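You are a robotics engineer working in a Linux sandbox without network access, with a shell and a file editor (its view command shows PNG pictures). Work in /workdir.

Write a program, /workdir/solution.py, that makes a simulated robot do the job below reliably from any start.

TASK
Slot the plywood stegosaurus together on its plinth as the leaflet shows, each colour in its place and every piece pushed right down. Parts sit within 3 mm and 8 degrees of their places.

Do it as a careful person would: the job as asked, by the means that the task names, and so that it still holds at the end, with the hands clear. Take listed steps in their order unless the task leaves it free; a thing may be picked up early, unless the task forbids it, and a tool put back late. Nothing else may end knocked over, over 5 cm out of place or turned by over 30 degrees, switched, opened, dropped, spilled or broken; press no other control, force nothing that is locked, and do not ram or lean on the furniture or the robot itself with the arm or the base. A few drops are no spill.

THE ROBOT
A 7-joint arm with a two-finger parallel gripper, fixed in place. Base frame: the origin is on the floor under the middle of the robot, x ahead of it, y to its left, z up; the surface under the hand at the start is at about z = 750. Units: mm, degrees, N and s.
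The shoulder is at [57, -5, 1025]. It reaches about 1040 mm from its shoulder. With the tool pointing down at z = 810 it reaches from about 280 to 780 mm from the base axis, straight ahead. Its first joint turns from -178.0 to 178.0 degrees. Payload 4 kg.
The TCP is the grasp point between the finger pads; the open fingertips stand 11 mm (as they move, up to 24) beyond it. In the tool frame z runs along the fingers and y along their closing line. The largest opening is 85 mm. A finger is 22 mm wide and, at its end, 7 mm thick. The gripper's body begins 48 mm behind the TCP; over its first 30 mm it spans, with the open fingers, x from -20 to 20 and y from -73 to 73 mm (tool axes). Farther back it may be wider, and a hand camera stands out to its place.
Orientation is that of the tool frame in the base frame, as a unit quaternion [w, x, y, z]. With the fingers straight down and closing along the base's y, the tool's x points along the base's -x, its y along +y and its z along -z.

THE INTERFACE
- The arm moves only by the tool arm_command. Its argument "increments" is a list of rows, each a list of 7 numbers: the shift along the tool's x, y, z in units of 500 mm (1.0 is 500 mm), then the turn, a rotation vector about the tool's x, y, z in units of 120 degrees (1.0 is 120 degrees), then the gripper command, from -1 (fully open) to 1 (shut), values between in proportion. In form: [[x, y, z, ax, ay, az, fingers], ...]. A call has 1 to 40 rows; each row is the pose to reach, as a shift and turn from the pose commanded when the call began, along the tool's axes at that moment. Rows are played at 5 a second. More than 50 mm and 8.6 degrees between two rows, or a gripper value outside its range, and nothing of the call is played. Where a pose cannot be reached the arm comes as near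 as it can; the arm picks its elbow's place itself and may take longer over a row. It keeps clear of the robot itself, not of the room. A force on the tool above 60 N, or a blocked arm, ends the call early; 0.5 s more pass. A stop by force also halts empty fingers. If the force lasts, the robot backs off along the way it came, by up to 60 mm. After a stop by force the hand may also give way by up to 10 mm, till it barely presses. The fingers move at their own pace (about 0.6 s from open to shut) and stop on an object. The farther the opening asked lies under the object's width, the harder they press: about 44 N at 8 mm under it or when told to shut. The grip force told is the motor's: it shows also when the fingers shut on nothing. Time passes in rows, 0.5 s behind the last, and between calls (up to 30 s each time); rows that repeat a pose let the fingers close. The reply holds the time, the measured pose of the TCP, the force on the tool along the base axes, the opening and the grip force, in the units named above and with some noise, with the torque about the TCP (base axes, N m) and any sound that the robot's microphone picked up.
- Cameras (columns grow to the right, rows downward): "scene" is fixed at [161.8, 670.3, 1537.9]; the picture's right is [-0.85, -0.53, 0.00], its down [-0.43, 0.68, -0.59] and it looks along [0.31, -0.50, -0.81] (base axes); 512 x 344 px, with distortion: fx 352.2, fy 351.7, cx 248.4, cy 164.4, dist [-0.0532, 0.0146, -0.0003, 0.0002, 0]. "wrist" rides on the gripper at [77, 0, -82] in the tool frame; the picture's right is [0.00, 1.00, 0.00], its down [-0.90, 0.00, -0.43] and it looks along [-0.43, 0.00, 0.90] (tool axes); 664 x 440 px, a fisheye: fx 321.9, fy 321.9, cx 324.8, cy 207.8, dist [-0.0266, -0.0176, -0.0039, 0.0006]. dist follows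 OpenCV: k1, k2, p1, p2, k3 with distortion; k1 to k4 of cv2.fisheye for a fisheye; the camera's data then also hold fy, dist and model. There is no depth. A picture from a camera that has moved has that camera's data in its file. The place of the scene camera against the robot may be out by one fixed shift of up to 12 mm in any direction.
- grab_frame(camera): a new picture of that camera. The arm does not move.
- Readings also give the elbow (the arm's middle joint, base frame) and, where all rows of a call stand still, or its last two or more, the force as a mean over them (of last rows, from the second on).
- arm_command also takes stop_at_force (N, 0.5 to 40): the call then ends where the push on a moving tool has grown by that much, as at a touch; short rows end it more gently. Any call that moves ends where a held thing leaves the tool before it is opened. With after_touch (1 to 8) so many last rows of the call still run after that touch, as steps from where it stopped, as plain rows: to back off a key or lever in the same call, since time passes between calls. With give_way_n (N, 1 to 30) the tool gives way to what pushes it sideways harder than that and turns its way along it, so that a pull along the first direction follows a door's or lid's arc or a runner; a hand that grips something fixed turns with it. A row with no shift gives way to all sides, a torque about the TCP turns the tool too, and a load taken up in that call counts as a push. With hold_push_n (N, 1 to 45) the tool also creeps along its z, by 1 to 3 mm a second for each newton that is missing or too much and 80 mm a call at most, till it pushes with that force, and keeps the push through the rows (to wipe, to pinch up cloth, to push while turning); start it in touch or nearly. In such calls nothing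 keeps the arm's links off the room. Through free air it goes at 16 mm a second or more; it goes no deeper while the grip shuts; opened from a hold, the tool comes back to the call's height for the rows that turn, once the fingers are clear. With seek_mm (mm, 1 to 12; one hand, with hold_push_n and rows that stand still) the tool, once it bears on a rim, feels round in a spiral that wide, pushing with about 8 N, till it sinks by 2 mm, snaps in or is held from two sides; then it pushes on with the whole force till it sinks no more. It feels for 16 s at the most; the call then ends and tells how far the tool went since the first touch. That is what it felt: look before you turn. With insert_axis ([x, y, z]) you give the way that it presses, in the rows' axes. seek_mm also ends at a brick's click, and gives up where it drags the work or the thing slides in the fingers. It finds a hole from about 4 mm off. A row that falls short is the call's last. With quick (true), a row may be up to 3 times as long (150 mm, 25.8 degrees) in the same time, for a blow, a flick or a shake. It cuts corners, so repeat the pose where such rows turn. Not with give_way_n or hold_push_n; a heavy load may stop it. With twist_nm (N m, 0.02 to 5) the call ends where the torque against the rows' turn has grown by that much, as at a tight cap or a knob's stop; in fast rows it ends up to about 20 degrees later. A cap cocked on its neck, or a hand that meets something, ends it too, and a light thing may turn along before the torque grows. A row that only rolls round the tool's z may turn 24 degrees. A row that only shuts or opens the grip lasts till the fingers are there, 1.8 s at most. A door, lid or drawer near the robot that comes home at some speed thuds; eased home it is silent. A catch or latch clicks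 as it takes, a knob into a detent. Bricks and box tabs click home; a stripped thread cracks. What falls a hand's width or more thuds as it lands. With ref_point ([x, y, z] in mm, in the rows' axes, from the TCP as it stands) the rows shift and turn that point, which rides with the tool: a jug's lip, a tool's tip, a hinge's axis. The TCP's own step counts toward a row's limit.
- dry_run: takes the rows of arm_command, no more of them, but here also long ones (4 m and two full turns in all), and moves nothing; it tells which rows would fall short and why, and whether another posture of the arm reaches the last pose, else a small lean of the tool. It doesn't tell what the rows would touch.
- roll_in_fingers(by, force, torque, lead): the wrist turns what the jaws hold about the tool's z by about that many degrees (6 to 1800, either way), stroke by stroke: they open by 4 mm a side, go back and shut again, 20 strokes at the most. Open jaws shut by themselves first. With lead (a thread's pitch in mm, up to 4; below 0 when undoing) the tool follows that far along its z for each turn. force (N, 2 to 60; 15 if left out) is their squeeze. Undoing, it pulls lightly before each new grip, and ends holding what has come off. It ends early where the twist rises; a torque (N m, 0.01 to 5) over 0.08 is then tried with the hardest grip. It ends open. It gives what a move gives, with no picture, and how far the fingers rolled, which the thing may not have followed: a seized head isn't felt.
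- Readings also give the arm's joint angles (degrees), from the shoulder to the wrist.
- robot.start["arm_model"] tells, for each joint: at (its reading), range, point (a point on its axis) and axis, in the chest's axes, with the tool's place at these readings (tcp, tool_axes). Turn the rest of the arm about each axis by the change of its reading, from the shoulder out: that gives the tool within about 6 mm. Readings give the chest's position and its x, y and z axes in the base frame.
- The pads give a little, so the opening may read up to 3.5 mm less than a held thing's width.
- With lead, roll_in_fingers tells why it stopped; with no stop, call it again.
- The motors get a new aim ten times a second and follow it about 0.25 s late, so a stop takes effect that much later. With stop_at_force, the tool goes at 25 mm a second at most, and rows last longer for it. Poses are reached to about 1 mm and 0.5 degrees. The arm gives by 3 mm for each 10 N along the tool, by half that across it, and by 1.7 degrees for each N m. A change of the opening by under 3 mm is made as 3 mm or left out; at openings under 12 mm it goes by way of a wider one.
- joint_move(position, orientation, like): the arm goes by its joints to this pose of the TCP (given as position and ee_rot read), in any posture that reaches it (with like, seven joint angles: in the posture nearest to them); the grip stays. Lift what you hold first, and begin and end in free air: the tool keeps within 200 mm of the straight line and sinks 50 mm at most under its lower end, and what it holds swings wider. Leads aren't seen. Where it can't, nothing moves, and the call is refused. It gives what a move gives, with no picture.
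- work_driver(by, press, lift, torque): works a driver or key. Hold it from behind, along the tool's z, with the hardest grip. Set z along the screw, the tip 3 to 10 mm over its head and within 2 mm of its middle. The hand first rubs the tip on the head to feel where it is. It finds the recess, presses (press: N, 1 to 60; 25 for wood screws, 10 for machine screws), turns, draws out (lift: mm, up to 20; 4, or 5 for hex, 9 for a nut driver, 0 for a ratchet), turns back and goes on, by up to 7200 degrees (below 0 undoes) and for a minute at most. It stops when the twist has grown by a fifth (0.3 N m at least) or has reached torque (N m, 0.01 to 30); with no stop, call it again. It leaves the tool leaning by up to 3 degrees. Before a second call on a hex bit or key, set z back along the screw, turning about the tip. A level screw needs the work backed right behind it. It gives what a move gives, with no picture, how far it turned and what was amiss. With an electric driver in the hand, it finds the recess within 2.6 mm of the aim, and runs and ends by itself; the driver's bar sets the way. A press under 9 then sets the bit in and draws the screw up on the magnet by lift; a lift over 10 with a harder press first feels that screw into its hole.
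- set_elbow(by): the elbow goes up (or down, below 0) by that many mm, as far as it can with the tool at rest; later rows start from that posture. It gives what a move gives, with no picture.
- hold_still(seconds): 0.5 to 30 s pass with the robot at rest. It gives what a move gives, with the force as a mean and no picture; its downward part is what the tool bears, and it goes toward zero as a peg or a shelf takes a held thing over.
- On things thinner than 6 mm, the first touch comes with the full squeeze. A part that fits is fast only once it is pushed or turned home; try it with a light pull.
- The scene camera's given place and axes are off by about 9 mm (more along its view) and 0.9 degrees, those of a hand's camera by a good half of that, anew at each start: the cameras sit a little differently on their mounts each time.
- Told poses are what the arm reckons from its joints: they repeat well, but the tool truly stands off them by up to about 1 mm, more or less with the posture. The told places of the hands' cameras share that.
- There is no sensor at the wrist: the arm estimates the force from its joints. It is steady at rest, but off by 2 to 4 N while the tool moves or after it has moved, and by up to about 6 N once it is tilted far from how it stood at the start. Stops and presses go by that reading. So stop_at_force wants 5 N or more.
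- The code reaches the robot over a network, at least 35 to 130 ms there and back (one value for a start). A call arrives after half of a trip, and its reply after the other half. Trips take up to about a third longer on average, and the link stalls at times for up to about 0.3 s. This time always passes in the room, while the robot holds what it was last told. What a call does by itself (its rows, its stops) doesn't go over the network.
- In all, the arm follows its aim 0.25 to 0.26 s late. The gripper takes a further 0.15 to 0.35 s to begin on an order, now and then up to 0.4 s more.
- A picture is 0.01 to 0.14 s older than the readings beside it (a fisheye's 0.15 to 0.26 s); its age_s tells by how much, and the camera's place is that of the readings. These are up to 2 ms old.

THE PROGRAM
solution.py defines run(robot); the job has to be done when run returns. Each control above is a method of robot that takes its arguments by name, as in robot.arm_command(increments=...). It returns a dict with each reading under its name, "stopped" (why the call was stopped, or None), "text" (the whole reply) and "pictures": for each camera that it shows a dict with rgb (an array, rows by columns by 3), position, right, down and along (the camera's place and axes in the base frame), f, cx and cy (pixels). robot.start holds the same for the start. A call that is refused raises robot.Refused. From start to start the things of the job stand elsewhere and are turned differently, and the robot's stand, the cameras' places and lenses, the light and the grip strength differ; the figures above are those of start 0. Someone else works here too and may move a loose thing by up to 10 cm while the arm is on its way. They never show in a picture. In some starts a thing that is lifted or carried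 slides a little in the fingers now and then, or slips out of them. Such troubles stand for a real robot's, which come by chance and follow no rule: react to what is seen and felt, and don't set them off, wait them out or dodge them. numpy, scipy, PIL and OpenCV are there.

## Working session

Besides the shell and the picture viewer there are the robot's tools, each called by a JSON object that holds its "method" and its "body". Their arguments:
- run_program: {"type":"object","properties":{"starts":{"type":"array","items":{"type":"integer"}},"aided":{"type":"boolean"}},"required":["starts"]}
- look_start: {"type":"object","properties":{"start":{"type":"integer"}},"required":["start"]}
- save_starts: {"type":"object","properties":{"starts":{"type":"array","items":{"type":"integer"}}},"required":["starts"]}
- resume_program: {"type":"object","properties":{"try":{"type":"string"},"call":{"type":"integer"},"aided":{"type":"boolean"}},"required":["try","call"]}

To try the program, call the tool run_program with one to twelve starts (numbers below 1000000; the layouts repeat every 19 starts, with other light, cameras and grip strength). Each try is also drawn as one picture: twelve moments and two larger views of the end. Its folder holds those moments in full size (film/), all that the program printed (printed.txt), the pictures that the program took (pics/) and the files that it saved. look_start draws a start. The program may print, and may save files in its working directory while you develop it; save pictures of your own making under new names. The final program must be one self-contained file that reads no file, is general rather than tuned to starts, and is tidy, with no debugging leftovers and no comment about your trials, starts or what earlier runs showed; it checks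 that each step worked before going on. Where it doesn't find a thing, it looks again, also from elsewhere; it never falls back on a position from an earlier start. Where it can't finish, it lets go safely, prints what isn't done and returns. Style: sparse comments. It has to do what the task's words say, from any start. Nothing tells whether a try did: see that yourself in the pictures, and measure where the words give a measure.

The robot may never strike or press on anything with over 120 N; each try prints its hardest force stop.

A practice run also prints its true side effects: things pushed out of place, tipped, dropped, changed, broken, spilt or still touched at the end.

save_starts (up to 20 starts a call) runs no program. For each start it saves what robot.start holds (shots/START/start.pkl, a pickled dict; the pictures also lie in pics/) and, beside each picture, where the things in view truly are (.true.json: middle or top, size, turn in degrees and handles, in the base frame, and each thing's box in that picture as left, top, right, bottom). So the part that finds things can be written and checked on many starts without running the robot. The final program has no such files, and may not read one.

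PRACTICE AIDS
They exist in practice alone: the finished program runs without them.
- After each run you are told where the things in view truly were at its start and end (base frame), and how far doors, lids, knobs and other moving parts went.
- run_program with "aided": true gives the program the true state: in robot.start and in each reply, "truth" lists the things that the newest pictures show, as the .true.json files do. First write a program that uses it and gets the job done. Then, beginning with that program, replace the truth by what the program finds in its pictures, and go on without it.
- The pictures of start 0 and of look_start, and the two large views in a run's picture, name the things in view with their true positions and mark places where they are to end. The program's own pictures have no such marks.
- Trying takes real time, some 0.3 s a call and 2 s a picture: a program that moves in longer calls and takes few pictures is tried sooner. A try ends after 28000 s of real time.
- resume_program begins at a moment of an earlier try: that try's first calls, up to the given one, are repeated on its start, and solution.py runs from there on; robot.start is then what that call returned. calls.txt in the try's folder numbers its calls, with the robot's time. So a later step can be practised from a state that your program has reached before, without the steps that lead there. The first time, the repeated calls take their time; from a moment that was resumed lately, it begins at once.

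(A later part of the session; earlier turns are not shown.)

View /workdir/v/a.png

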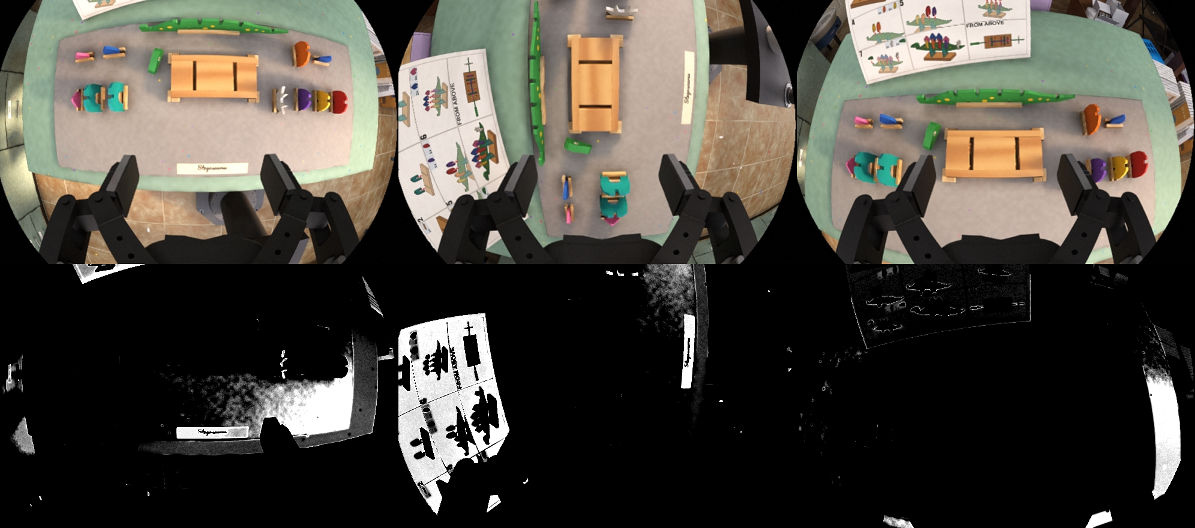

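```bash
cd /workdir && ls -la . src dev && wc -l src/*.py dev/*.py && cat src/a_geom.py
```

```text
.:
total 72
drwxr-xr-x 10 agent agent  4096 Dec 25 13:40 .
drwxr-xr-x 22 root  root   4096 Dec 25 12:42 ..
drwxr-xr-x  2 agent agent  4096 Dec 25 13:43 dev
drwxr-xr-x  3 agent agent  4096 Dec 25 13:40 old
drwxr-xr-x  2 agent agent  4096 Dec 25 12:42 pics
drwxr-xr-x 21 agent agent  4096 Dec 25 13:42 runs
drwxr-xr-x 21 agent agent  4096 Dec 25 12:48 shots
-rw-r--r--  1 agent agent 31384 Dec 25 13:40 solution.py
drwxr-xr-x  2 agent agent  4096 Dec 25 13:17 src
drwxr-xr-x  3 agent agent  4096 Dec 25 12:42 start0
drwxr-xr-x  2 agent agent  4096 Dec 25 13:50 v

dev:
total 72
drwxr-xr-x  2 agent agent 4096 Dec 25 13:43 .
drwxr-xr-x 10 agent agent 4096 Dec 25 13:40 ..
-rw-r--r--  1 agent agent  208 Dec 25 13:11 cal0.npy
-rw-r--r--  1 agent agent 3313 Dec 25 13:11 cal0.py
-rw-r--r--  1 agent agent 1754 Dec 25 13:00 cam.py
-rw-r--r--  1 agent agent 1454 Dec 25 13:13 colstat.py
-rw-r--r--  1 agent agent  819 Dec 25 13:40 hooks.py
-rw-r--r--  1 agent agent 5773 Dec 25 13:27 layouts.json
-rw-r--r--  1 agent agent 2132 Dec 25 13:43 lib.py
-rw-r--r--  1 agent agent 2872 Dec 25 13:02 mini.py
-rw-r--r--  1 agent agent 1859 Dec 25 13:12 outl.py
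-rw-r--r--  1 agent agent  422 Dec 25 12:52 show.py
-rw-r--r--  1 agent agent  771 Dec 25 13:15 t1.py
-rw-r--r--  1 agent agent 1519 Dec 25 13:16 t2.py
-rw-r--r--  1 agent agent 1716 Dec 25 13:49 t_survey.py
-rw-r--r--  1 agent agent  743 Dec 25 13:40 x_survey.py
-rw-r--r--  1 agent agent 1857 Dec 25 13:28 x_sysid.py

src:
total 44
drwxr-xr-x  2 agent agent  4096 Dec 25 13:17 .
drwxr-xr-x 10 agent agent  4096 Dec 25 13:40 ..
-rw-r--r--  1 agent agent  6691 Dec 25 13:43 a_geom.py
-rw-r--r--  1 agent agent 19418 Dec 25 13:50 b_see.py
-rw-r--r--  1 agent agent  6713 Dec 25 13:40 c_arm.py
  162 src/a_geom.py
  396 src/b_see.py
  151 src/c_arm.py
   60 dev/cal0.py
   27 dev/cam.py
   23 dev/colstat.py
   12 dev/hooks.py
   29 dev/lib.py
   46 dev/mini.py
   28 dev/outl.py
   10 dev/show.py
   12 dev/t1.py
   23 dev/t2.py
   30 dev/t_survey.py
   15 dev/x_survey.py
   43 dev/x_sysid.py
 1067 total
"""Slots the plywood stegosaurus together on its plinth, guided by the hand camera."""
import cv2
import numpy as np
from scipy.spatial.transform import Rotation

UP = np.array([0.0, 0.0, 1.0])
TABLE_Z = 750.0
BOARD_Z = 759.0
LATTICE = np.mgrid[0:1:4j, 0:1:4j, 0:1:4j].reshape(3, -1).T


# ---------------------------------------------------------------- poses

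def turn(x=0.0, y=0.0, z=0.0):
    return Rotation.from_rotvec([x, y, z], degrees=True).as_matrix()


def pose(place=(0, 0, 0), axes=np.eye(3)):
    T = np.eye(4)
    T[:3, :3], T[:3, 3] = axes, place
    return T


def inv(T):
    return pose(-T[:3, :3].T @ T[:3, 3], T[:3, :3].T)


def apply(T, points):
    return np.asarray(points, float) @ T[:3, :3].T + T[:3, 3]


def shifted(T, by):
    return pose(T[:3, 3] + by, T[:3, :3])


def rotvec(R):
    return Rotation.from_matrix(R[:3, :3]).as_rotvec(degrees=True)


def offset(A, B):
    """Shift and turn that take A to B, in A's axes."""
    D = inv(A) @ B
    return np.r_[D[:3, 3], rotvec(D)]


def step(d):
    return pose(d[:3], turn(*d[3:6]))


def heading(T):
    return np.degrees(np.arctan2(T[1, 0], T[0, 0]))


def norm(v):
    return np.linalg.norm(v, axis=-1)


def crossing(points, ray, low, high):
    """The shares of each ray at which it enters and leaves a box."""
    ray = np.where(np.abs(ray) < 1e-9, 1e-9, ray)
    t1, t2 = (low - points) / ray, (high - points) / ray
    return np.maximum(np.minimum(t1, t2).max(1), 0), np.minimum(np.maximum(t1, t2).min(1), 1)


# ---------------------------------------------------------------- the kit

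class Shape:
    """An outline in x and z, drawn out along y."""

    def __init__(self, outline, thickness, rims=()):
        p = np.array(outline, float)
        if np.sum(p[:, 0] * np.roll(p[:, 1], -1) - p[:, 1] * np.roll(p[:, 0], -1)) < 0:
            p = p[::-1]
        self.outline, self.half = p, thickness / 2
        self.low = np.array([p[:, 0].min(), -self.half, p[:, 1].min()])
        self.high = np.array([p[:, 0].max(), self.half, p[:, 1].max()])
        self.middle = (self.low + self.high) / 2
        self.radius = norm(self.high - self.middle)
        a = np.insert(p, 1, 0.0, axis=1)
        b = np.roll(a, -1, axis=0)
        out = np.cross(b - a, [0, -1, 0]) / norm(b - a)[:, None]
        y = np.array([0.0, 1.0, 0.0])
        self.corners = np.vstack([a + y * self.half, a - y * self.half])
        edges = [(a[i] + s * y * self.half, b[i] + s * y * self.half, s * y, out[i])
                 for i in range(len(a)) for s in (-1, 1)]
        edges += [(a[i] - y * self.half, a[i] + y * self.half, out[i - 1], out[i]) for i in range(len(a))]
        edges += [(np.array(u, float), np.array(v, float), n, n) for u, v, n in rims]
        rows = []
        for u, v, n1, n2 in edges:
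            length = norm(v - u)
            count = int((length - 1) / np.clip(self.radius / 50, 1.5, 8))
            for t in (np.arange(count) + 1) / (count + 1):
                rows.append([u + (v - u) * t, (v - u) / length, n1, n2])
        self.points, self.along, self.face1, self.face2 = np.array(rows or np.zeros((0, 4, 3))).transpose(1, 0, 2)
        spread = np.random.default_rng(0).uniform(self.low, self.high, (600, 3))
        self.inner = spread[self.covers(spread[:, ::2])]

    def covers(self, xz):
        a, b = self.outline, np.roll(self.outline, -1, axis=0)
        x, z = xz[:, :1], xz[:, 1:]
        cut = a[:, 0] + (z - a[:, 1]) * (b[:, 0] - a[:, 0]) / (b[:, 1] - a[:, 1] + 1e-9)
        return (((a[:, 1] > z) != (b[:, 1] > z)) & (x < cut)).sum(1) % 2 == 1

    def blocks(self, points, eye):
        """Which of the lines from the points to the eye pass through the shape."""
        ray = eye - points
        enter, leave = crossing(points, ray, self.low, self.high)
        hit = enter < leave
        if hit.any() and len(self.outline) > 4:
            u = (points + ray * enter[:, None])[hit][:, ::2]
            d = (ray * (leave - enter)[:, None])[hit][:, None, ::2]
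            e = np.roll(self.outline, -1, axis=0) - self.outline
            w = self.outline - u[:, None]
            det = d[..., 0] * e[:, 1] - d[..., 1] * e[:, 0] + 1e-12
            s = (w[..., 0] * e[:, 1] - w[..., 1] * e[:, 0]) / det
            t = (w[..., 0] * d[..., 1] - w[..., 1] * d[..., 0]) / det
            hit[hit] = ((s > 0) & (s < 1) & (t > 0) & (t < 1)).any(1) | self.covers(u + d[:, 0] / 2)
        return hit


def box(x, y, z, rims=()):
    return Shape([(-x / 2, 0), (x / 2, 0), (x / 2, z), (-x / 2, z)], y, rims)


def mirrored(half):
    return half + [(-x, z) for x, z in half[::-1] if x]


def slot(x, mouth, floor):
    """A slot's corners, running anticlockwise round the outline."""
    s = np.sign(floor - mouth)
    side = [(4.8, mouth), (3.2, mouth + 1.6 * s), (3.2, floor)]
    return [(x - s * u, z) for u, z in side] + [(x + s * u, z) for u, z in side[::-1]]


def slotted(side, floor_below=None, floor_above=None):
    below = slot(0, 0, floor_below)[3:] if floor_below else []
    above = slot(0, side[-1][1], floor_above)[:3] if floor_above else []
    return Shape(mirrored(below + side + above), 6)


def rim(x, half_x, half_y, z, facing):
    c = [(x + a * half_x, b * half_y, z) for a, b in ((-1, -1), (1, -1), (1, 1), (-1, 1))]
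    return [(c[i - 1], c[i], facing * UP) for i in range(4)]


LEG = slotted([(0, 36), (7, 33.7), (11.7, 24), (13, 0), (28, 0), (29, 1.5), (29, 38), (25, 61.5), (14, 72)], None, 58)
BIG_RIB = slotted([(19.6, 0), (25.2, 6.4), (28, 19.2), (27, 39.7), (20.7, 55), (8.7, 64)], 18, 54)
SMALL_RIB = slotted([(14.7, 0), (20.2, 6.7), (23, 19), (22.2, 31.4), (16.2, 47), (8.8, 56)], 18, 46)
BIG_PLATE = slotted([(11, 0), (17.5, 18.5), (17.3, 28.7), (4, 50), (0, 52)], 10)
SMALL_PLATE = slotted([(11, 0), (17.5, 14.2), (17.4, 23.6), (4, 40.3), (0, 42)], 10)
TAIL = slotted([(10, 0), (18, 16), (27, 40), (27, 42), (14, 33), (11.5, 54), (10.5, 54), (5, 32), (0, 30)], 12)
BODY = Shape([(-168, 40), (-168, 36), (-140, 16), (-104, 10), (-70, 0)] + slot(-40, 0, 14) + slot(40, 0, 14)
             + [(76, 0), (142, 10), (142, 35), (141, 36), (127, 36), (126, 35), (126, 22), (119, 22), (107, 27),
                (88, 40), (72, 48)] + slot(60, 48.8, 36) + slot(20, 52, 36) + slot(-20, 51.8, 36)
             + slot(-60, 49, 36) + [(-70, 48.5), (-99, 39.5), (-116, 36.4)] + slot(-131, 36, 26.3)
             + [(-145, 36.3)], 6)
HEAD = Shape([(-15, 0), (34, 0), (38, 3), (38, 8), (34, 14), (20, 19), (8, 26), (-5.5, 26), (-12.5, 21.5),
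              (-15, 12)], 15, rim(0, 8.3, 3.3, 0, -1))
PLINTH = box(170, 84, 18, rim(-40, 3.3, 29.5, 18, 1) + rim(40, 3.3, 29.5, 18, 1))
STAND = box(44, 19, 12)
LEAFLET = Shape([(0, 0), (190, 0), (190, 270)], 640)
```

```bash
cd /workdir && cat src/b_see.py
```

```text
# ---------------------------------------------------------------- things

HAND = "hand"
CAMERA_PLACE = np.array([77.0, 0.0, -82.0])


class Thing:
    """T is its pose on what it rides on: the hand, another thing or nothing."""

    def __init__(self, name, shape, colour, T=None):
        self.name, self.shape, self.colour, self.T, self.on = name, shape, colour, T, None

    def at(self, view=None):
        if self.on is None:
            return self.T
        return (view.tool if self.on is HAND else self.on.at(view)) @ self.T

    def root(self):
        return self.on.root() if isinstance(self.on, Thing) else self

    def middle(self):
        return apply(self.at(), self.shape.middle)


def fingertip(opening):
    """How far the fingertips stand beyond the TCP."""
    return np.sqrt(57.15 ** 2 - (opening / 2 - 6) ** 2) - 32.9


def hand_boxes(opening):
    """Low and high corners in the tool frame: first the fingers, then the palm, then camera and wrist."""
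    tip, y = fingertip(opening), opening / 2
    finger = [((-11, y, tip - 38), (11, y + 7.5, tip)), ((-9, y, tip - 40), (9, y + 14, tip - 12)),
              ((-14, y, tip - 50), (14, y + 24, tip - 30)), ((-20, y * 0.6, -80), (20, y + 33, tip - 44)),
              ((-20, 0, -100), (20, 73, -46))]
    other = [((a[0], -b[1], a[2]), (b[0], -a[1], b[2])) for a, b in finger]
    rest = [((-38, -45, -150), (38, 45, -72)), ((35, -40, -125), (118, 40, -66)), ((-48, -48, -340), (88, 48, -140))]
    return np.array([b for pair in zip(finger, other) for b in pair] + rest, float)


# ---------------------------------------------------------------- seeing

# hue, its tolerance, least and most saturation, once the board is made grey
COLOURS = {
    "red": (4, 10, 0.55, 2), "orange": (24, 10, 0.62, 2), "yellow": (51, 13, 0.58, 2),
    "green": (126, 20, 0.40, 2), "teal": (181, 16, 0.42, 2), "blue": (220, 15, 0.45, 2),
    "purple": (266, 18, 0.33, 2), "pink": (331, 15, 0.27, 2), "wood": (39, 19, 0.29, 0.72),
    "white": (0, 999, -1, 0.2), "paper": (0, 999, -1, 0.14), "any": (0, 999, 0.38, 2),
}


def ramp(x):
    return np.clip(x + 0.5, 0, 1)


def likeness(rgb, colour):
    """How well balanced pixels (the board is 1, 1, 1) match a colour, from 0 to 1."""
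    hue, width, low, high = COLOURS[colour]
    h, s, v = np.moveaxis(cv2.cvtColor(np.maximum(rgb, 0) / 4, cv2.COLOR_RGB2HSV), -1, 0)
    away = np.abs((h - hue + 180) % 360 - 180)
    if colour == "white":
        around = cv2.medianBlur(np.clip(v * 500, 1, 255).astype(np.uint8), 41) / 500
        bright = ramp((v / around - 1.11) / 0.1)
    else:
        bright = ramp((4 * v - (1.15 if colour == "paper" else 0.16)) / 0.1)
    return ramp((width - away) / (0.5 * width)) * ramp((s - low) / 0.12) * ramp((high - s) / 0.1) * bright


def sample(image, uv):
    flat = np.asarray(uv, np.float32).reshape(-1, 2)
    count = len(flat)
    flat = np.resize(flat, (count // 512 + 1, 512, 2))
    got = cv2.remap(image, flat[..., 0].copy(), flat[..., 1].copy(), cv2.INTER_LINEAR)
    return got.reshape(-1, *image.shape[2:])[:count].reshape(*np.shape(uv)[:-1], *image.shape[2:])


class View:
    """A picture of the hand camera. mount, shared by all views, is how the camera sits off its told place."""

    def __init__(self, picture, mount, tool, opening):
        self.picture, self.mount, self.tool, self.opening = picture, mount, tool, opening
        axes = np.array([picture["right"], picture["down"], picture["along"]], float).T
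        self.told = pose(picture["position"], Rotation.from_matrix(axes).as_matrix())
        self.error = np.zeros(6)
        rgb = np.asarray(picture["rgb"], np.float32)
        self.size = np.array(rgb.shape[1::-1])
        self.rgb = rgb / self.grey(rgb)
        self.hand = np.zeros(rgb.shape[:2], np.uint8)
        for low, high in hand_boxes(opening)[:-2]:
            self.paint(self.hand, apply(tool, low + (high - low) * LATTICE))
        self.hand = cv2.dilate(self.hand, np.ones((5, 5), np.uint8))

    @staticmethod
    def grey(rgb):
        px = rgb[::3, ::3].reshape(-1, 3)
        px = px[(px.max(1) < 240) & (px.min(1) > 75)]
        grey = np.array([170, 162, 151], np.float32)
        for limit in (0.2, 0.14, 0.1, 0.1):
            q = px / grey
            plain = px[1 - q.min(1) / q.max(1) < limit]
            if len(plain) > 100:
                grey = np.median(plain, axis=0)
        return grey

    def frame(self):
        T = self.told @ self.mount
        return pose(T[:3, 3] + self.error[:3], turn(*self.error[3:]) @ T[:3, :3])

    def project(self, points):
        p, k = self.picture, self.picture["dist"]
        q = apply(inv(self.frame()), points)
        r = np.hypot(q[..., 0], q[..., 1]) + 1e-9
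        t = np.minimum(np.arctan2(r, q[..., 2]), 1.3)
        d = t * np.polyval([k[3], k[2], k[1], k[0], 1], t * t)
        return q[..., :2] * (d / r)[..., None] * [p["f"], p["fy"]] + [p["cx"], p["cy"]]

    def shows(self, uv, margin=4):
        inside = ((uv > margin) & (uv < self.size - margin)).all(-1)
        return inside & (norm(uv - [self.picture["cx"], self.picture["cy"]]) < self.size[0] * 0.49 - margin)

    def paint(self, mask, points):
        cv2.fillConvexPoly(mask, cv2.convexHull(self.project(points).round().astype(np.int32)), 1)

    def unhidden(self, points, things):
        eye = self.frame()[:3, 3]
        ray = eye - points
        ray /= norm(ray)[:, None]
        seen = np.ones(len(points), bool)
        back = inv(self.tool)
        local, lens = apply(back, points), apply(back, eye)
        for low, high in hand_boxes(self.opening)[:-2]:
            enter, leave = crossing(local, lens - local, low - [1.2, 0, 0], high + [1.2, 0, 1])
            seen &= enter >= leave
        for thing in things:
            T = thing.at(self)
            near = seen & (norm(np.cross(apply(T, thing.shape.middle) - points, ray)) < thing.shape.radius)
            if near.any():
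                back = inv(T)
                seen[near] = ~thing.shape.blocks(apply(back, points[near]), apply(back, eye))
        return seen


def visible_edges(view, thing, others):
    """Points on the edges that the view should show, with their outward normals in the picture."""
    shape, T = thing.shape, thing.at(view)
    ray = apply(inv(T), view.frame()[:3, 3]) - shape.points
    ray /= norm(ray)[:, None]
    c1, c2 = (ray * shape.face1).sum(1), (ray * shape.face2).sum(1)
    bend = (shape.face1 * shape.face2).sum(1)
    outline = (c1 > 0) != (c2 > 0)
    keep = outline | ((c1 > 0) & ((bend < 0.97) | (bend > 0.9999)))
    out = (shape.face1 + shape.face2) / 2
    points = apply(T, shape.points)
    keep &= view.shows(view.project(points))
    if keep.any():
        keep[keep] = view.unhidden(apply(T, (shape.points + 0.25 * out + 0.1 * ray)[keep]),
                                   [thing] + [o for o in others if o is not thing])
    points, R = points[keep], T[:3, :3]
    uv = view.project(points)
    along = view.project(points + 0.1 * shape.along[keep] @ R.T) - uv
    across = along[:, ::-1] * [1, -1] / (norm(along)[:, None] + 1e-9)
    side = view.project(points + 0.1 * out[keep] @ R.T) - uv
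    across *= np.where((across * side).sum(1) < 0, -1, 1)[:, None]
    weight = np.minimum(norm(along) / 0.2, 1)
    return np.flatnonzero(keep), uv, across, outline[keep], weight


def find_edges(view, thing, edges, reach):
    """Searches across each expected edge for the real one."""
    _, uv, across, outline, weight = edges
    k = np.arange(-reach - 2.5, reach + 2.6, 0.5)
    line = uv[:, None] + across[:, None] * k[:, None]
    along = across[:, None, ::-1] * [1, -1]
    rgb = sum(sample(view.rgb, line + s * along) for s in (-0.8, 0, 0.8)) / 3
    slope = norm(rgb[:, 3:] - rgb[:, :-3])
    middle, before, after = slope[:, 3:-3], slope[:, 2:-4], slope[:, 4:-2]
    where = (k[3:] + k[:-3])[3:-3] / 2
    score = np.minimum(middle, 0.3) + 0.1 * middle
    if thing.colour != "white":
        own = likeness(rgb, thing.colour)
        inner, outer = own[:, :-9], own[:, 9:]
        if thing.colour == "wood":
            score = score * (0.1 + np.maximum(inner, outer))
        else:
            score = score * np.where(outline[:, None], inner * (1.25 - outer), inner * outer)
    score = score * (middle >= before) * (middle > after) * (middle > 0.05) * np.exp(-(where / reach) ** 2)
    rows, best = np.arange(len(uv)), score.argmax(1)
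    a, b, c = before[rows, best], middle[rows, best], after[rows, best]
    found = where[best] + np.clip(0.25 * (a - c) / np.minimum(a - 2 * b + c, -1e-6), -0.25, 0.25)
    return uv + across * found[:, None], weight * np.minimum(score[rows, best] / 0.1, 1) * (score[rows, best] > 0.015)


MOUNT_PLAY = np.array([10, 10, 10, 1.0, 1.0, 1.0])
ARM_PLAY = np.array([0.25, 0.25, 0.25, 0.04, 0.04, 0.04])


def fit(views, plays, others, reaches=(6, 4, 2.5, 1.5), calibrate=False):
    """Moves the things in plays, with all that sits on them, till their edges lie on those in the views."""
    roots = list(plays)
    members = [(i, t) for i, root in enumerate(roots)
               for t in [root] + [o for o in others if o is not root and o.root() is root]]
    mount, first = views[0].mount, 6 * len(roots)
    spread = [plays[t] for t in roots] + ([MOUNT_PLAY] + [ARM_PLAY] * len(views)) * calibrate
    spread = np.maximum(np.concatenate(spread), 1e-3)
    moved = np.zeros(len(spread))
    if calibrate:
        moved[first:] = np.r_[offset(np.eye(4), mount), np.ravel([v.error for v in views])]
    for reach in reaches:
        matches = []
        for j, view in enumerate(views):
            for i, thing in members:
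                edges = visible_edges(view, thing, others)
                if len(edges[0]) > 3:
                    local = apply(inv(roots[i].at(view)) @ thing.at(view), thing.shape.points[edges[0]])
                    matches.append((j, i, local, edges[2], *find_edges(view, thing, edges, reach)))
        for _ in range(3):
            H, g = np.diag(spread ** -2), moved / spread ** 2
            for j, i, local, across, target, weight in matches:
                view, T = views[j], roots[i].at(views[j])
                points = apply(T, local)
                uv = view.project(points + 0.01 * np.eye(4, 3)[:, None])
                miss = ((uv[3] - target) * across).sum(1)
                pull = 100 * ((uv[:3] - uv[3]) * across).sum(2).T
                J = [pull @ T[:3, :3], np.radians(np.cross(local, pull @ T[:3, :3]))]
                columns = np.arange(6) + 6 * i
                if calibrate:
                    C = view.frame()
                    swing = -np.radians(np.cross(points - C[:3, 3], pull))
                    J += [-pull @ C[:3, :3], swing @ C[:3, :3], -pull, swing]
                    columns = np.r_[columns, np.arange(6) + first, np.arange(6) + first + 6 + 6 * j]
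                J = np.hstack(J)
                w = weight / (1 + (miss / (0.3 * reach)) ** 2) / max(1.0, reach / 4) ** 2
                H[np.ix_(columns, columns)] += (J.T * w) @ J
                g[columns] += J.T @ (w * miss)
            d = -np.linalg.solve(H, g)
            moved += d
            d = d.reshape(-1, 6)
            for root, change in zip(roots, d):
                root.T = root.T @ step(change)
            if calibrate:
                mount[:] = mount @ step(d[len(roots)])
                for view, change in zip(views, d[len(roots) + 1:]):
                    view.error += change


def agreement(views, thing, others):
    """The share of the thing's outline that the views bear out."""
    good, total = 0.0, 2.0
    for view in views:
        edges = visible_edges(view, thing, others)
        if len(edges[0]) > 3:
            target, weight = find_edges(view, thing, edges, 2)
            use = edges[4] * (edges[3] | (thing.colour == "wood"))
            met = (weight > 0) & (norm(target - edges[1]) < 1.1)
            inside = sample(view.rgb, edges[1] - 1.5 * edges[2])[None]
            covered = likeness(inside, "any")[0] * (1 - likeness(inside, thing.colour)[0] * (thing.colour != "white"))
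            good += (use * met).sum()
            total += (use * np.maximum(met, 1 - 0.7 * covered)).sum()
    return good / total


# ---------------------------------------------------------------- searching

AREA = np.array([[200.0, -400.0], [1000.0, 800.0]])
FREE_PLAY = np.full(6, 4.0)


def sliding(T, shift=4.0, yaw=5.0):
    """The play, in its own axes, of a thing that rests on a level surface."""
    up = np.abs(T[2, :3])
    return np.r_[0.3 + shift * (1 - up), 0.3 + yaw * up]


class Evidence:
    """Tells for points in space how well all views bear out a colour there, known things aside."""

    def __init__(self, views, colour, known):
        self.views, self.colour, self.maps = views, colour, []
        for view in views:
            hidden = view.hand.copy()
            for thing in known:
                view.paint(hidden, apply(thing.at(view), thing.shape.points))
            own = likeness(view.rgb, colour)
            against = (1 - own) * (1 - 0.75 * likeness(view.rgb, "any")) * (0.4 if colour in ("white", "paper") else 0.8)
            self.maps.append(np.dstack([own, against]).astype(np.float32) * (1 - hidden[..., None]))

    def level(self, low, high, cell, z):
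        x, y = np.meshgrid(np.arange(low[0], high[0], cell), np.arange(low[1], high[1], cell), indexing="ij")
        points = np.dstack([x, y, np.full_like(x, z)])
        support, unopposed = 0.0, 1.0
        for view, image in zip(self.views, self.maps):
            uv = view.project(points)
            own, against = np.moveaxis(sample(image, uv), -1, 0) * view.shows(uv)
            support, unopposed = support + own, unopposed * (1 - against)
        return np.minimum(support / min(len(self.views), 2), 1) * unopposed

    def patches(self, heights, cell=3.0):
        """Connected patches of the colour at these heights, as ground points."""
        filled = np.max([self.level(*AREA, cell, z) for z in heights], axis=0) > 0.4
        count, labels = cv2.connectedComponents(cv2.dilate(filled.astype(np.uint8), np.ones((3, 3), np.uint8)))
        patches = [AREA[0] + cell * np.argwhere(filled & (labels == i)) for i in range(1, count)]
        return [p for p in patches if len(p) > 5]

    def placings(self, shape, centre, slack):
        """Resting poses near the centre in which the colour fills the shape and stops at it, the best first."""
        cell, levels, found = 2.5, {}, []
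        slack = int(slack / cell)
        half = int(shape.radius / cell) + slack + 5
        yaws = np.linspace(0, 360, int(1.2 * shape.radius), endpoint=False)
        shifts = np.mgrid[-slack:slack + 1, -slack:slack + 1].reshape(2, -1).T
        around = (shape.points + 6 * (shape.face1 + shape.face2))[::len(shape.points) // 60]
        for rest in rests(shape):
            inner = shape.inner
            if self.colour == "white":
                above = inner + 3.5 * rest[2, :3]
                inner = inner[~shape.covers(above[:, ::2]) | (np.abs(above[:, 1]) > shape.half)]
            inner = inner[:70]
            points = apply(rest, np.vstack([inner, around]))
            weights = np.r_[np.full(len(inner), 1 / len(inner)), np.full(len(around), -0.7 / len(around))]
            rows = np.round((points[:, 2] - BOARD_Z - 3) / 4.5).astype(int)
            for row in set(rows) - set(levels):
                levels[row] = self.level(centre - half * cell, centre + (half + 0.5) * cell, cell,
                                         BOARD_Z + 3 + 4.5 * row)
            stack = np.array([levels[row] for row in rows], np.float32)
            scores = []
            for yaw in yaws:
                at = np.round(points @ turn(z=yaw)[:2].T / cell).astype(int)[:, None] + shifts + half
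                scores.append(weights @ stack[np.arange(len(rows))[:, None], at[..., 0], at[..., 1]])
            scores = np.array(scores)
            for _ in range(2):
                i, j = np.unravel_index(scores.argmax(), scores.shape)
                found.append((scores[i, j], pose((*(centre + cell * shifts[j]), 0), turn(z=yaws[i])) @ rest))
                scores[np.cos(np.radians(yaws - yaws[i])) > 0.5] = -1
        return sorted(found, key=lambda f: -f[0])


def resting(shape, R, ground=BOARD_Z):
    """The pose in which the shape, so turned, lies on the ground with its middle over the origin."""
    middle = R @ shape.middle
    return pose((-middle[0], -middle[1], ground - (shape.corners @ R[2]).min()), R)


def rests(shape):
    if shape is PLINTH:
        return [resting(shape, np.eye(3))]
    ways = [np.eye(3), turn(x=90)] + [turn(x=-90)] * (shape in (HEAD, BODY))
    ways += [turn(y=a) for a in (-90, 155, 180) if shape is HEAD]
    return [resting(shape, R, ground) for ground in (BOARD_Z, TABLE_Z) for R in ways]


def search(views, thing, known, near):
    """Looks for the thing anywhere in the views, from near outward; gives its pose or None."""
    shape, evidence = thing.shape, Evidence(views, thing.colour, known)
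    best, most = None, 0.6
    upright = np.arange(31, 54, 5) if thing.colour == "white" else shape.high[2] * np.array([0.45, 0.6])
    spots = []
    for heights in (BOARD_Z + upright, [TABLE_Z + 3, BOARD_Z + 3]):
        circles = [cv2.minEnclosingCircle(p.astype(np.float32)) for p in evidence.patches(heights)]
        circles = [c for c in circles if (0.8 if shape is PLINTH else 0.25) < c[1] / shape.radius < 2]
        spots += sorted(circles, key=lambda c: norm(c[0] - near[:2]))[:5]
    for centre, size in sorted(spots, key=lambda c: norm(c[0] - near[:2]) // 150):
        placings = evidence.placings(shape, np.array(centre), 16 + 0.4 * abs(size - shape.radius))
        for fill, T in placings[:10 if shape is HEAD else 4]:
            if fill > max(0.2, 0.7 * placings[0][0]):
                trial = Thing(thing.name, shape, thing.colour, T)
                fit(views, {trial: FREE_PLAY if shape is PLINTH else sliding(T)}, known, (8, 5, 3, 2, 1.5))
                share = agreement(views, trial, known)
                log("      trial", thing.name, round(fill, 2), round(share, 2), trial.middle(), trial.T[2, :3])
                if share > most:
                    best, most = trial.T, share
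        if most > 0.72:
            break
    return best


def shift_mount(views, places):
    """The camera's shift on its mount that makes one thing's places, seen in several views, agree."""
    rows = [np.c_[np.eye(3, 2), -view.frame()[:3, :3]] for view in views]
    solved = np.linalg.lstsq(np.vstack(rows), np.ravel([T[:3, 3] - BOARD_Z * UP for T in places]), rcond=None)[0]
    views[0].mount[:] = views[0].mount @ pose(solved[2:])
    return pose((*solved[:2], BOARD_Z), turn(z=heading(places[0]) % 180))


def find_leaflet(views, plinth):
    """The leaflet leans back from the near edge of the white that it hides of the table."""
    for patch in sorted(Evidence(views, "paper", []).patches([TABLE_Z], 5.0), key=len, reverse=True):
        away = patch - plinth.T[:2, 3]
        away = away[away @ -plinth.T[:2, 1] > 135]
        if len(away) > 300:
            yaw = max(np.arange(0, 360), key=lambda a: np.percentile(away @ turn(z=a)[:2, 0], 0.5))
            near = np.percentile(away @ turn(z=yaw)[:2, 0], 0.5)
            T = pose((*plinth.T[:2, 3], TABLE_Z), turn(z=yaw)) @ pose((near - 5, 0, 0))
            return [Thing("leaflet", LEAFLET, None, T)]
    return []
```

```bash
cd /workdir && cat src/c_arm.py dev/hooks.py dev/x_survey.py dev/lib.py dev/t_survey.py
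```

```text
# ---------------------------------------------------------------- moving

DOWN = np.diag([-1.0, 1.0, -1.0])


class Trouble(Exception):
    """A step did not go as planned; the caller looks again and decides."""


class Kinematics:
    def __init__(self, start):
        model = start["arm_model"]
        self.chest = pose(start["chest position"], np.array(start["chest axes"], float).T)
        self.zero, self.limits = np.array(model["at"]), np.array(model["range"])
        self.points, self.axes = np.array(model["point"]), np.array(model["axis"])
        self.axes /= norm(self.axes)[:, None]
        self.tool = pose(model["tcp"], Rotation.from_matrix(np.array(model["tool_axes"]).T).as_matrix())
        self.shoulder = apply(self.chest, [*self.points[0, :2], self.points[1, 2]])
        self.hand_length = norm(self.points[5] - model["tcp"])
        self.span = norm(self.points[3] - self.points[1]) + norm(self.points[5] - self.points[3])

    def forward(self, q):
        T, points, axes = self.chest, [], []
        turns = Rotation.from_rotvec(self.axes * (q - self.zero)[:, None], degrees=True).as_matrix()
        for p, a, R in zip(self.points, self.axes, turns):
            points.append(apply(T, p))
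            axes.append(T[:3, :3] @ a)
            T = T @ pose(p - R @ p, R)
        return T @ self.tool, np.array(points), np.array(axes)

    def spare_reach(self, T):
        return self.span - norm(T[:3, 3] - self.hand_length * T[:3, 2] - self.shoulder)

    def posture(self, T):
        """Joint angles for the pose with the elbow up, or None."""
        if self.spare_reach(T) < 8:
            return None
        wrist = T[:3, 3] - self.hand_length * T[:3, 2] - self.shoulder
        swing = np.degrees(np.arctan2(wrist[1], wrist[0]))
        roll = np.degrees(np.arctan2(-T[0, 1], T[1, 1]))
        q = np.array([swing, 35, 0, 80, 0, 65, (roll - swing) % 360 - 180])
        free = [0, 1, 3, 4, 5, 6]
        for _ in range(40):
            now, points, axes = self.forward(q)
            miss = np.r_[(T[:3, 3] - now[:3, 3]) / 300, np.radians(rotvec(T[:3, :3] @ now[:3, :3].T))]
            if norm(miss) < 2e-3:
                q = (q + 180) % 360 - 180
                return q if (q > self.limits[:, 0] + 6).all() and (q < self.limits[:, 1] - 6).all() else None
            J = np.hstack([np.cross(axes, now[:3, 3] - points) / 300, axes]).T[:, free]
            d = np.degrees(np.linalg.solve(J.T @ J + 1e-4 * np.eye(6), J.T @ miss))
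            q[free] += d * min(1, 20 / np.abs(d).max())
        return None

    def within_reach(self, T):
        inward = (self.shoulder - T[:3, 3]) * [1, 1, 0]
        for _ in range(100):
            if self.spare_reach(T) > 12:
                break
            T = shifted(T, 4 * inward / norm(inward))
        return T

    def sweep(self, A, B):
        """A way from A to B that the joints can follow, or None."""
        a, b = self.posture(A), self.posture(B)
        if a is None or b is None:
            return None
        if np.abs(b - a).max() < 12:
            return [A, B]
        return [A] + [self.forward(a + (b - a) * s)[0] for s in np.linspace(0, 1, 9)[1:-1]] + [B]


def facing(yaw, lean=0.0):
    """Tool axes: turned about the vertical, then leaning so that the camera rises."""
    return turn(z=yaw) @ DOWN @ turn(y=lean)


def paced(way, pace):
    """Poses along the way, about pace mm apart, with an easy start and end."""
    legs = [offset(A, B) for A, B in zip(way, way[1:])]
    cost = np.cumsum([0] + [max(norm(d[:3]) / pace, norm(d[3:]) / 7, 1e-6) for d in legs])
    count = int(np.ceil(cost[-1]))
    speed = np.r_[0.5, np.ones(count - 1), 0.5] if count > 2 else np.ones(count)
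    marks = np.interp(np.cumsum(speed) / speed.sum() * cost[-1], cost, np.arange(len(way)))
    return [way[int(m)] @ step(legs[int(m)] * (m % 1)) for m in marks[:-1]] + [way[-1]]


class Arm:
    """tool is the measured pose, aim the one last commanded."""

    def __init__(self, robot):
        self.robot, self.kin = robot, Kinematics(robot.start)
        self.mount, self.fingers = np.eye(4), -1.0
        self.random = np.random.default_rng(0)
        self.take(robot.start)
        self.aim = self.tool

    def take(self, reply):
        w, x, y, z = reply["ee_rot"]
        self.tool = pose(reply["position"], Rotation.from_quat([x, y, z, w]).as_matrix())
        self.force = np.array(reply["contact_force"], float)
        self.opening, self.joints = reply["opening"], np.array(reply["joint angles"], float)
        self.stopped = reply["stopped"]
        note(self, reply)

    def play(self, poses, **options):
        """Goes through the poses; tells whether it got to the last."""
        while poses:
            steps = [offset(self.aim, T) for T in poses[:40]]
            far = [i for i, d in enumerate(steps) if norm(d[:3]) > 480 or norm(d[3:]) > 115]
            count = far[0] if far else len(steps)
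            rows = [[float(v) for v in (*(d[:3] / 500), *(d[3:] / 120), self.fingers)] for d in steps[:count]]
            self.take(self.robot.arm_command(increments=rows, **options))
            self.aim, poses = poses[count - 1], poses[count:]
            miss = offset(self.aim, self.tool)
            if self.stopped or norm(miss[:3]) > 5 or norm(miss[3:]) > 2:
                self.aim = self.tool
                return False
        return True

    def go(self, T, pace=35.0, rest=0, **options):
        return self.play(paced([self.aim, T], pace) + [T] * rest, **options)

    def settle(self, T, within=0.4):
        """The joints stick by some tenths of a millimetre, so come at the pose anew till it is met."""
        self.go(T, rest=3)
        for tries in range(9):
            miss = self.tool[:3, 3] - T[:3, 3]
            if norm(miss * [1, 1, 0.4]) < within * (1 + tries / 8):
                break
            self.aim = shifted(self.aim, 0.3 * miss)
            angle = self.random.uniform(0, 2 * np.pi)
            aside = shifted(T, [1.5 * np.cos(angle), 1.5 * np.sin(angle), 1.0])
            self.play([aside] * 2 + [T] * 4)

    def swing(self, T):
        x, y, z, w = Rotation.from_matrix(T[:3, :3]).as_quat()
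        self.take(self.robot.joint_move(position=T[:3, 3].tolist(), orientation=[float(v) for v in (w, x, y, z)],
                                        like=self.kin.posture(T).tolist()))
        self.aim = self.tool if self.stopped else T

    def set_fingers(self, opening):
        self.fingers = 1 - 2 * opening / 85
        self.play([self.aim] * 3)

    def look(self):
        picture = self.robot.grab_frame(camera="wrist")["pictures"]["wrist"]
        view = View(picture, self.mount, self.tool, self.opening)
        keep(view)
        return view
import pickle, time
np.set_printoptions(suppress=True, linewidth=200, precision=2)
KNOWN = ["time_s","position","ee_rot","contact_force","torque","opening","finger_force","joint angles","elbow","chest position","chest axes","joints allow a turn about the tool's z of", "mean force"]
_n = [0, 0, None]
def log(*a): print(*a)
def note(arm, reply):
    _n[1] += 1
    print("    c%d" % (_n[1] - 1), arm.tool[:3, 3].round(1), arm.force, arm.opening, reply["time_s"], arm.joints[[2, 6]], [l for l in reply["text"].split("\n") if l.split(":")[0] not in KNOWN] or "")
def keep(view):
    _n[0] += 1; _n[1] += 1
    print("    view", _n[0], "cpu %.1f" % time.process_time())
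    pickle.dump(dict(pictures=dict(wrist=view.picture), tool=view.tool, opening=view.opening, mount=view.mount.copy()), open(f"view{_n[0]}.pkl", "wb"))
def run(robot):
    arm = Arm(robot)
    def eye(p, yaw, lean):
        R = facing(yaw, lean); return arm.kin.within_reach(pose(p - R @ CAMERA_PLACE, R))
    def visit(T):
        arm.play(paced(arm.kin.sweep(arm.aim, T), 40) + [T] * 4); arm.look()
    arm.swing(eye(np.array([560., 230, 1140]), 180, 20)); arm.go(arm.aim, rest=2); arm.look()
    truth = robot.grab_frame(camera="wrist")["truth"]
    P = [np.array(t["centre"]) for t in truth if "plinth" in t["name"]][0] * [1, 1, 0]
    visit(eye(P + [0, 20, 1110], 270, 10))
    visit(eye(P + [0, -20, 1110], 90, 10))
    visit(eye(P + [40, 220, 1060], 180, 20))
    visit(eye(P + [-60, 0, 1100], 180, 45))
    visit(eye(P + [40, -220, 1060], 180, 20))
    arm.take(robot.set_elbow(by=100))
import pickle, numpy as np, cv2, glob, json, time, re
np.set_printoptions(suppress=True,linewidth=200,precision=2)
for f in sorted(glob.glob('/workdir/src/*.py')): exec(compile(open(f).read(),f,'exec'))
from dev.show import grid, up, load
QUIET=[False]
def log(*a):
    if not QUIET[0]: print(*a)
def note(*a): pass
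def keep(*a): pass
def overlay(v,things,others=None,k=2,crop=None,hand=False):
    others=things if others is None else others
    im=up(np.ascontiguousarray(v.picture['rgb'][...,::-1]),k)
    if hand:
        for c in cv2.findContours(v.hand,cv2.RETR_LIST,cv2.CHAIN_APPROX_NONE)[0]: cv2.polylines(im,[(c*k).astype(np.int32)],True,(0,255,255))
    for t in things:
        if t.T is None: continue
        e=visible_edges(v,t,others)
        for u,o in zip(e[1],e[3]): cv2.circle(im,tuple(int(round(x*4)) for x in (u+.5)*k-.5),3,(255,255,255) if o else (0,0,0),-1,cv2.LINE_AA,2)
    if crop: im=im[int(crop[1]*k):int(crop[3]*k),int(crop[0]*k):int(crop[2]*k)]
    return im
LAY=[('plinth',PLINTH,'wood',0,0,90),('leg1',LEG,'teal',-40,190,0),('leg2',LEG,'teal',-40,245,0),('body',BODY,'green',105,10,90),('yellow',SMALL_RIB,'yellow',-40,-245,0),('orange',BIG_RIB,'orange',60,-190,0),('red',BIG_RIB,'red',-40,-300,0),('purple',SMALL_RIB,'purple',-40,-190,0),('pink1',SMALL_PLATE,'pink',-40,300,0),('blue1',BIG_PLATE,'blue',60,215,90),('blue2',BIG_PLATE,'blue',60,-265,90),('pink2',SMALL_PLATE,'pink',60,295,90),('tail',TAIL,'white',-45,-135,0)]
def world(px,py):
    return [Thing(n,s,c,pose((px+x,py+y,759),turn(z=a))) for n,s,c,x,y,a in LAY]
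PL={0:(520,245),1:(620,195),2:(620,195),3:(520,245),4:(570,245),5:(570,245),6:(570,295),7:(570,295),8:(570,245),9:(570,245),10:(570,245),11:(620,145),12:(570,345),13:(570,145),14:(570,145),15:(620,245),16:(620,145),17:(620,195),18:(570,145)}
def V(run,n,mount=None):
    d=glob.glob(f'/workdir/runs/{run:03d}_*')[0] if isinstance(run,int) else f'/workdir/runs/{run}'
    r=load(f'{d}/view{n}.pkl')
    return View(r['pictures']['wrist'],r['mount'].copy() if mount is None else mount,r['tool'],r['opening'])
def bgr(v): return np.ascontiguousarray(v.picture['rgb'][...,::-1])
from dev.lib import *
import sys
QUIET[0]=len(sys.argv)>2
def survey(st):
    t0=time.time()
    mount=np.eye(4); vs=[V(f'009_start{st}',n,mount) for n in range(1,7)]
    W=world(*PL[st%19])
    pl=Thing('plinth',PLINTH,'wood')
    Ts=[search([v],pl,[],v.tool[:3,3]) for v in vs[:3]]
    if any(T is None for T in Ts): print(st,'no plinth',[T is None for T in Ts]); return
    pl.T=shift_mount(vs[:3],Ts); pl.T=pl.T if pl.T[1,0]>0 else pl.T@pose(axes=turn(z=180)); m0=offset(np.eye(4),mount)
    fit(vs,{pl:sliding(pl.T)},[],(8,6,4,2.5),True); m1=offset(np.eye(4),mount)
    known=[pl]+find_leaflet(vs,pl); t1=time.time()
    P=[]
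    for n,s,c,*_ in sorted(LAY[1:]+[('head',HEAD,'green')],key=lambda l:-l[1].radius):
        t=Thing(n,s,c); t.T=search(vs,t,known,pl.T[:3,3])
        if t.T is None: print('   MISSING',n)
        else: known.append(t); P.append(t)
    t2=time.time()
    plays={t:sliding(t.T) for t in [pl]+P}
    fit(vs,plays,known,(3,2,1.5),True)
    err=np.array([min((t.T[:3,3]-w.T[:3,3] for w in W if w.colour==t.colour),key=norm) for t in [pl]+P if t.name!='head'])
    print(st,'mount',m0[:3],m1,offset(np.eye(4),mount),'t %.1f %.1f %.1f'%(t1-t0,t2-t1,time.time()-t2))
    print('    err mean',err.mean(0),'dev',np.abs(err-err.mean(0)).max(0),'agree',np.array([agreement(vs,t,known) for t in [pl]+P]))
    print('    head',[(t.middle(),round(heading(t.T)),t.T[2,:3]) for t in P if t.name=='head'],'leaf',[(t.T[:2,3],heading(t.T).round()) for t in known if t.name=='leaflet'])
    return vs,known
if __name__=='__main__':
    for st in sys.argv[1].split(','):
        r=survey(int(st))
    if r: cv2.imwrite('v/s.png',grid([overlay(v,[k for k in r[1] if k.colour],r[1],k=1) for v in r[0]],2))
```

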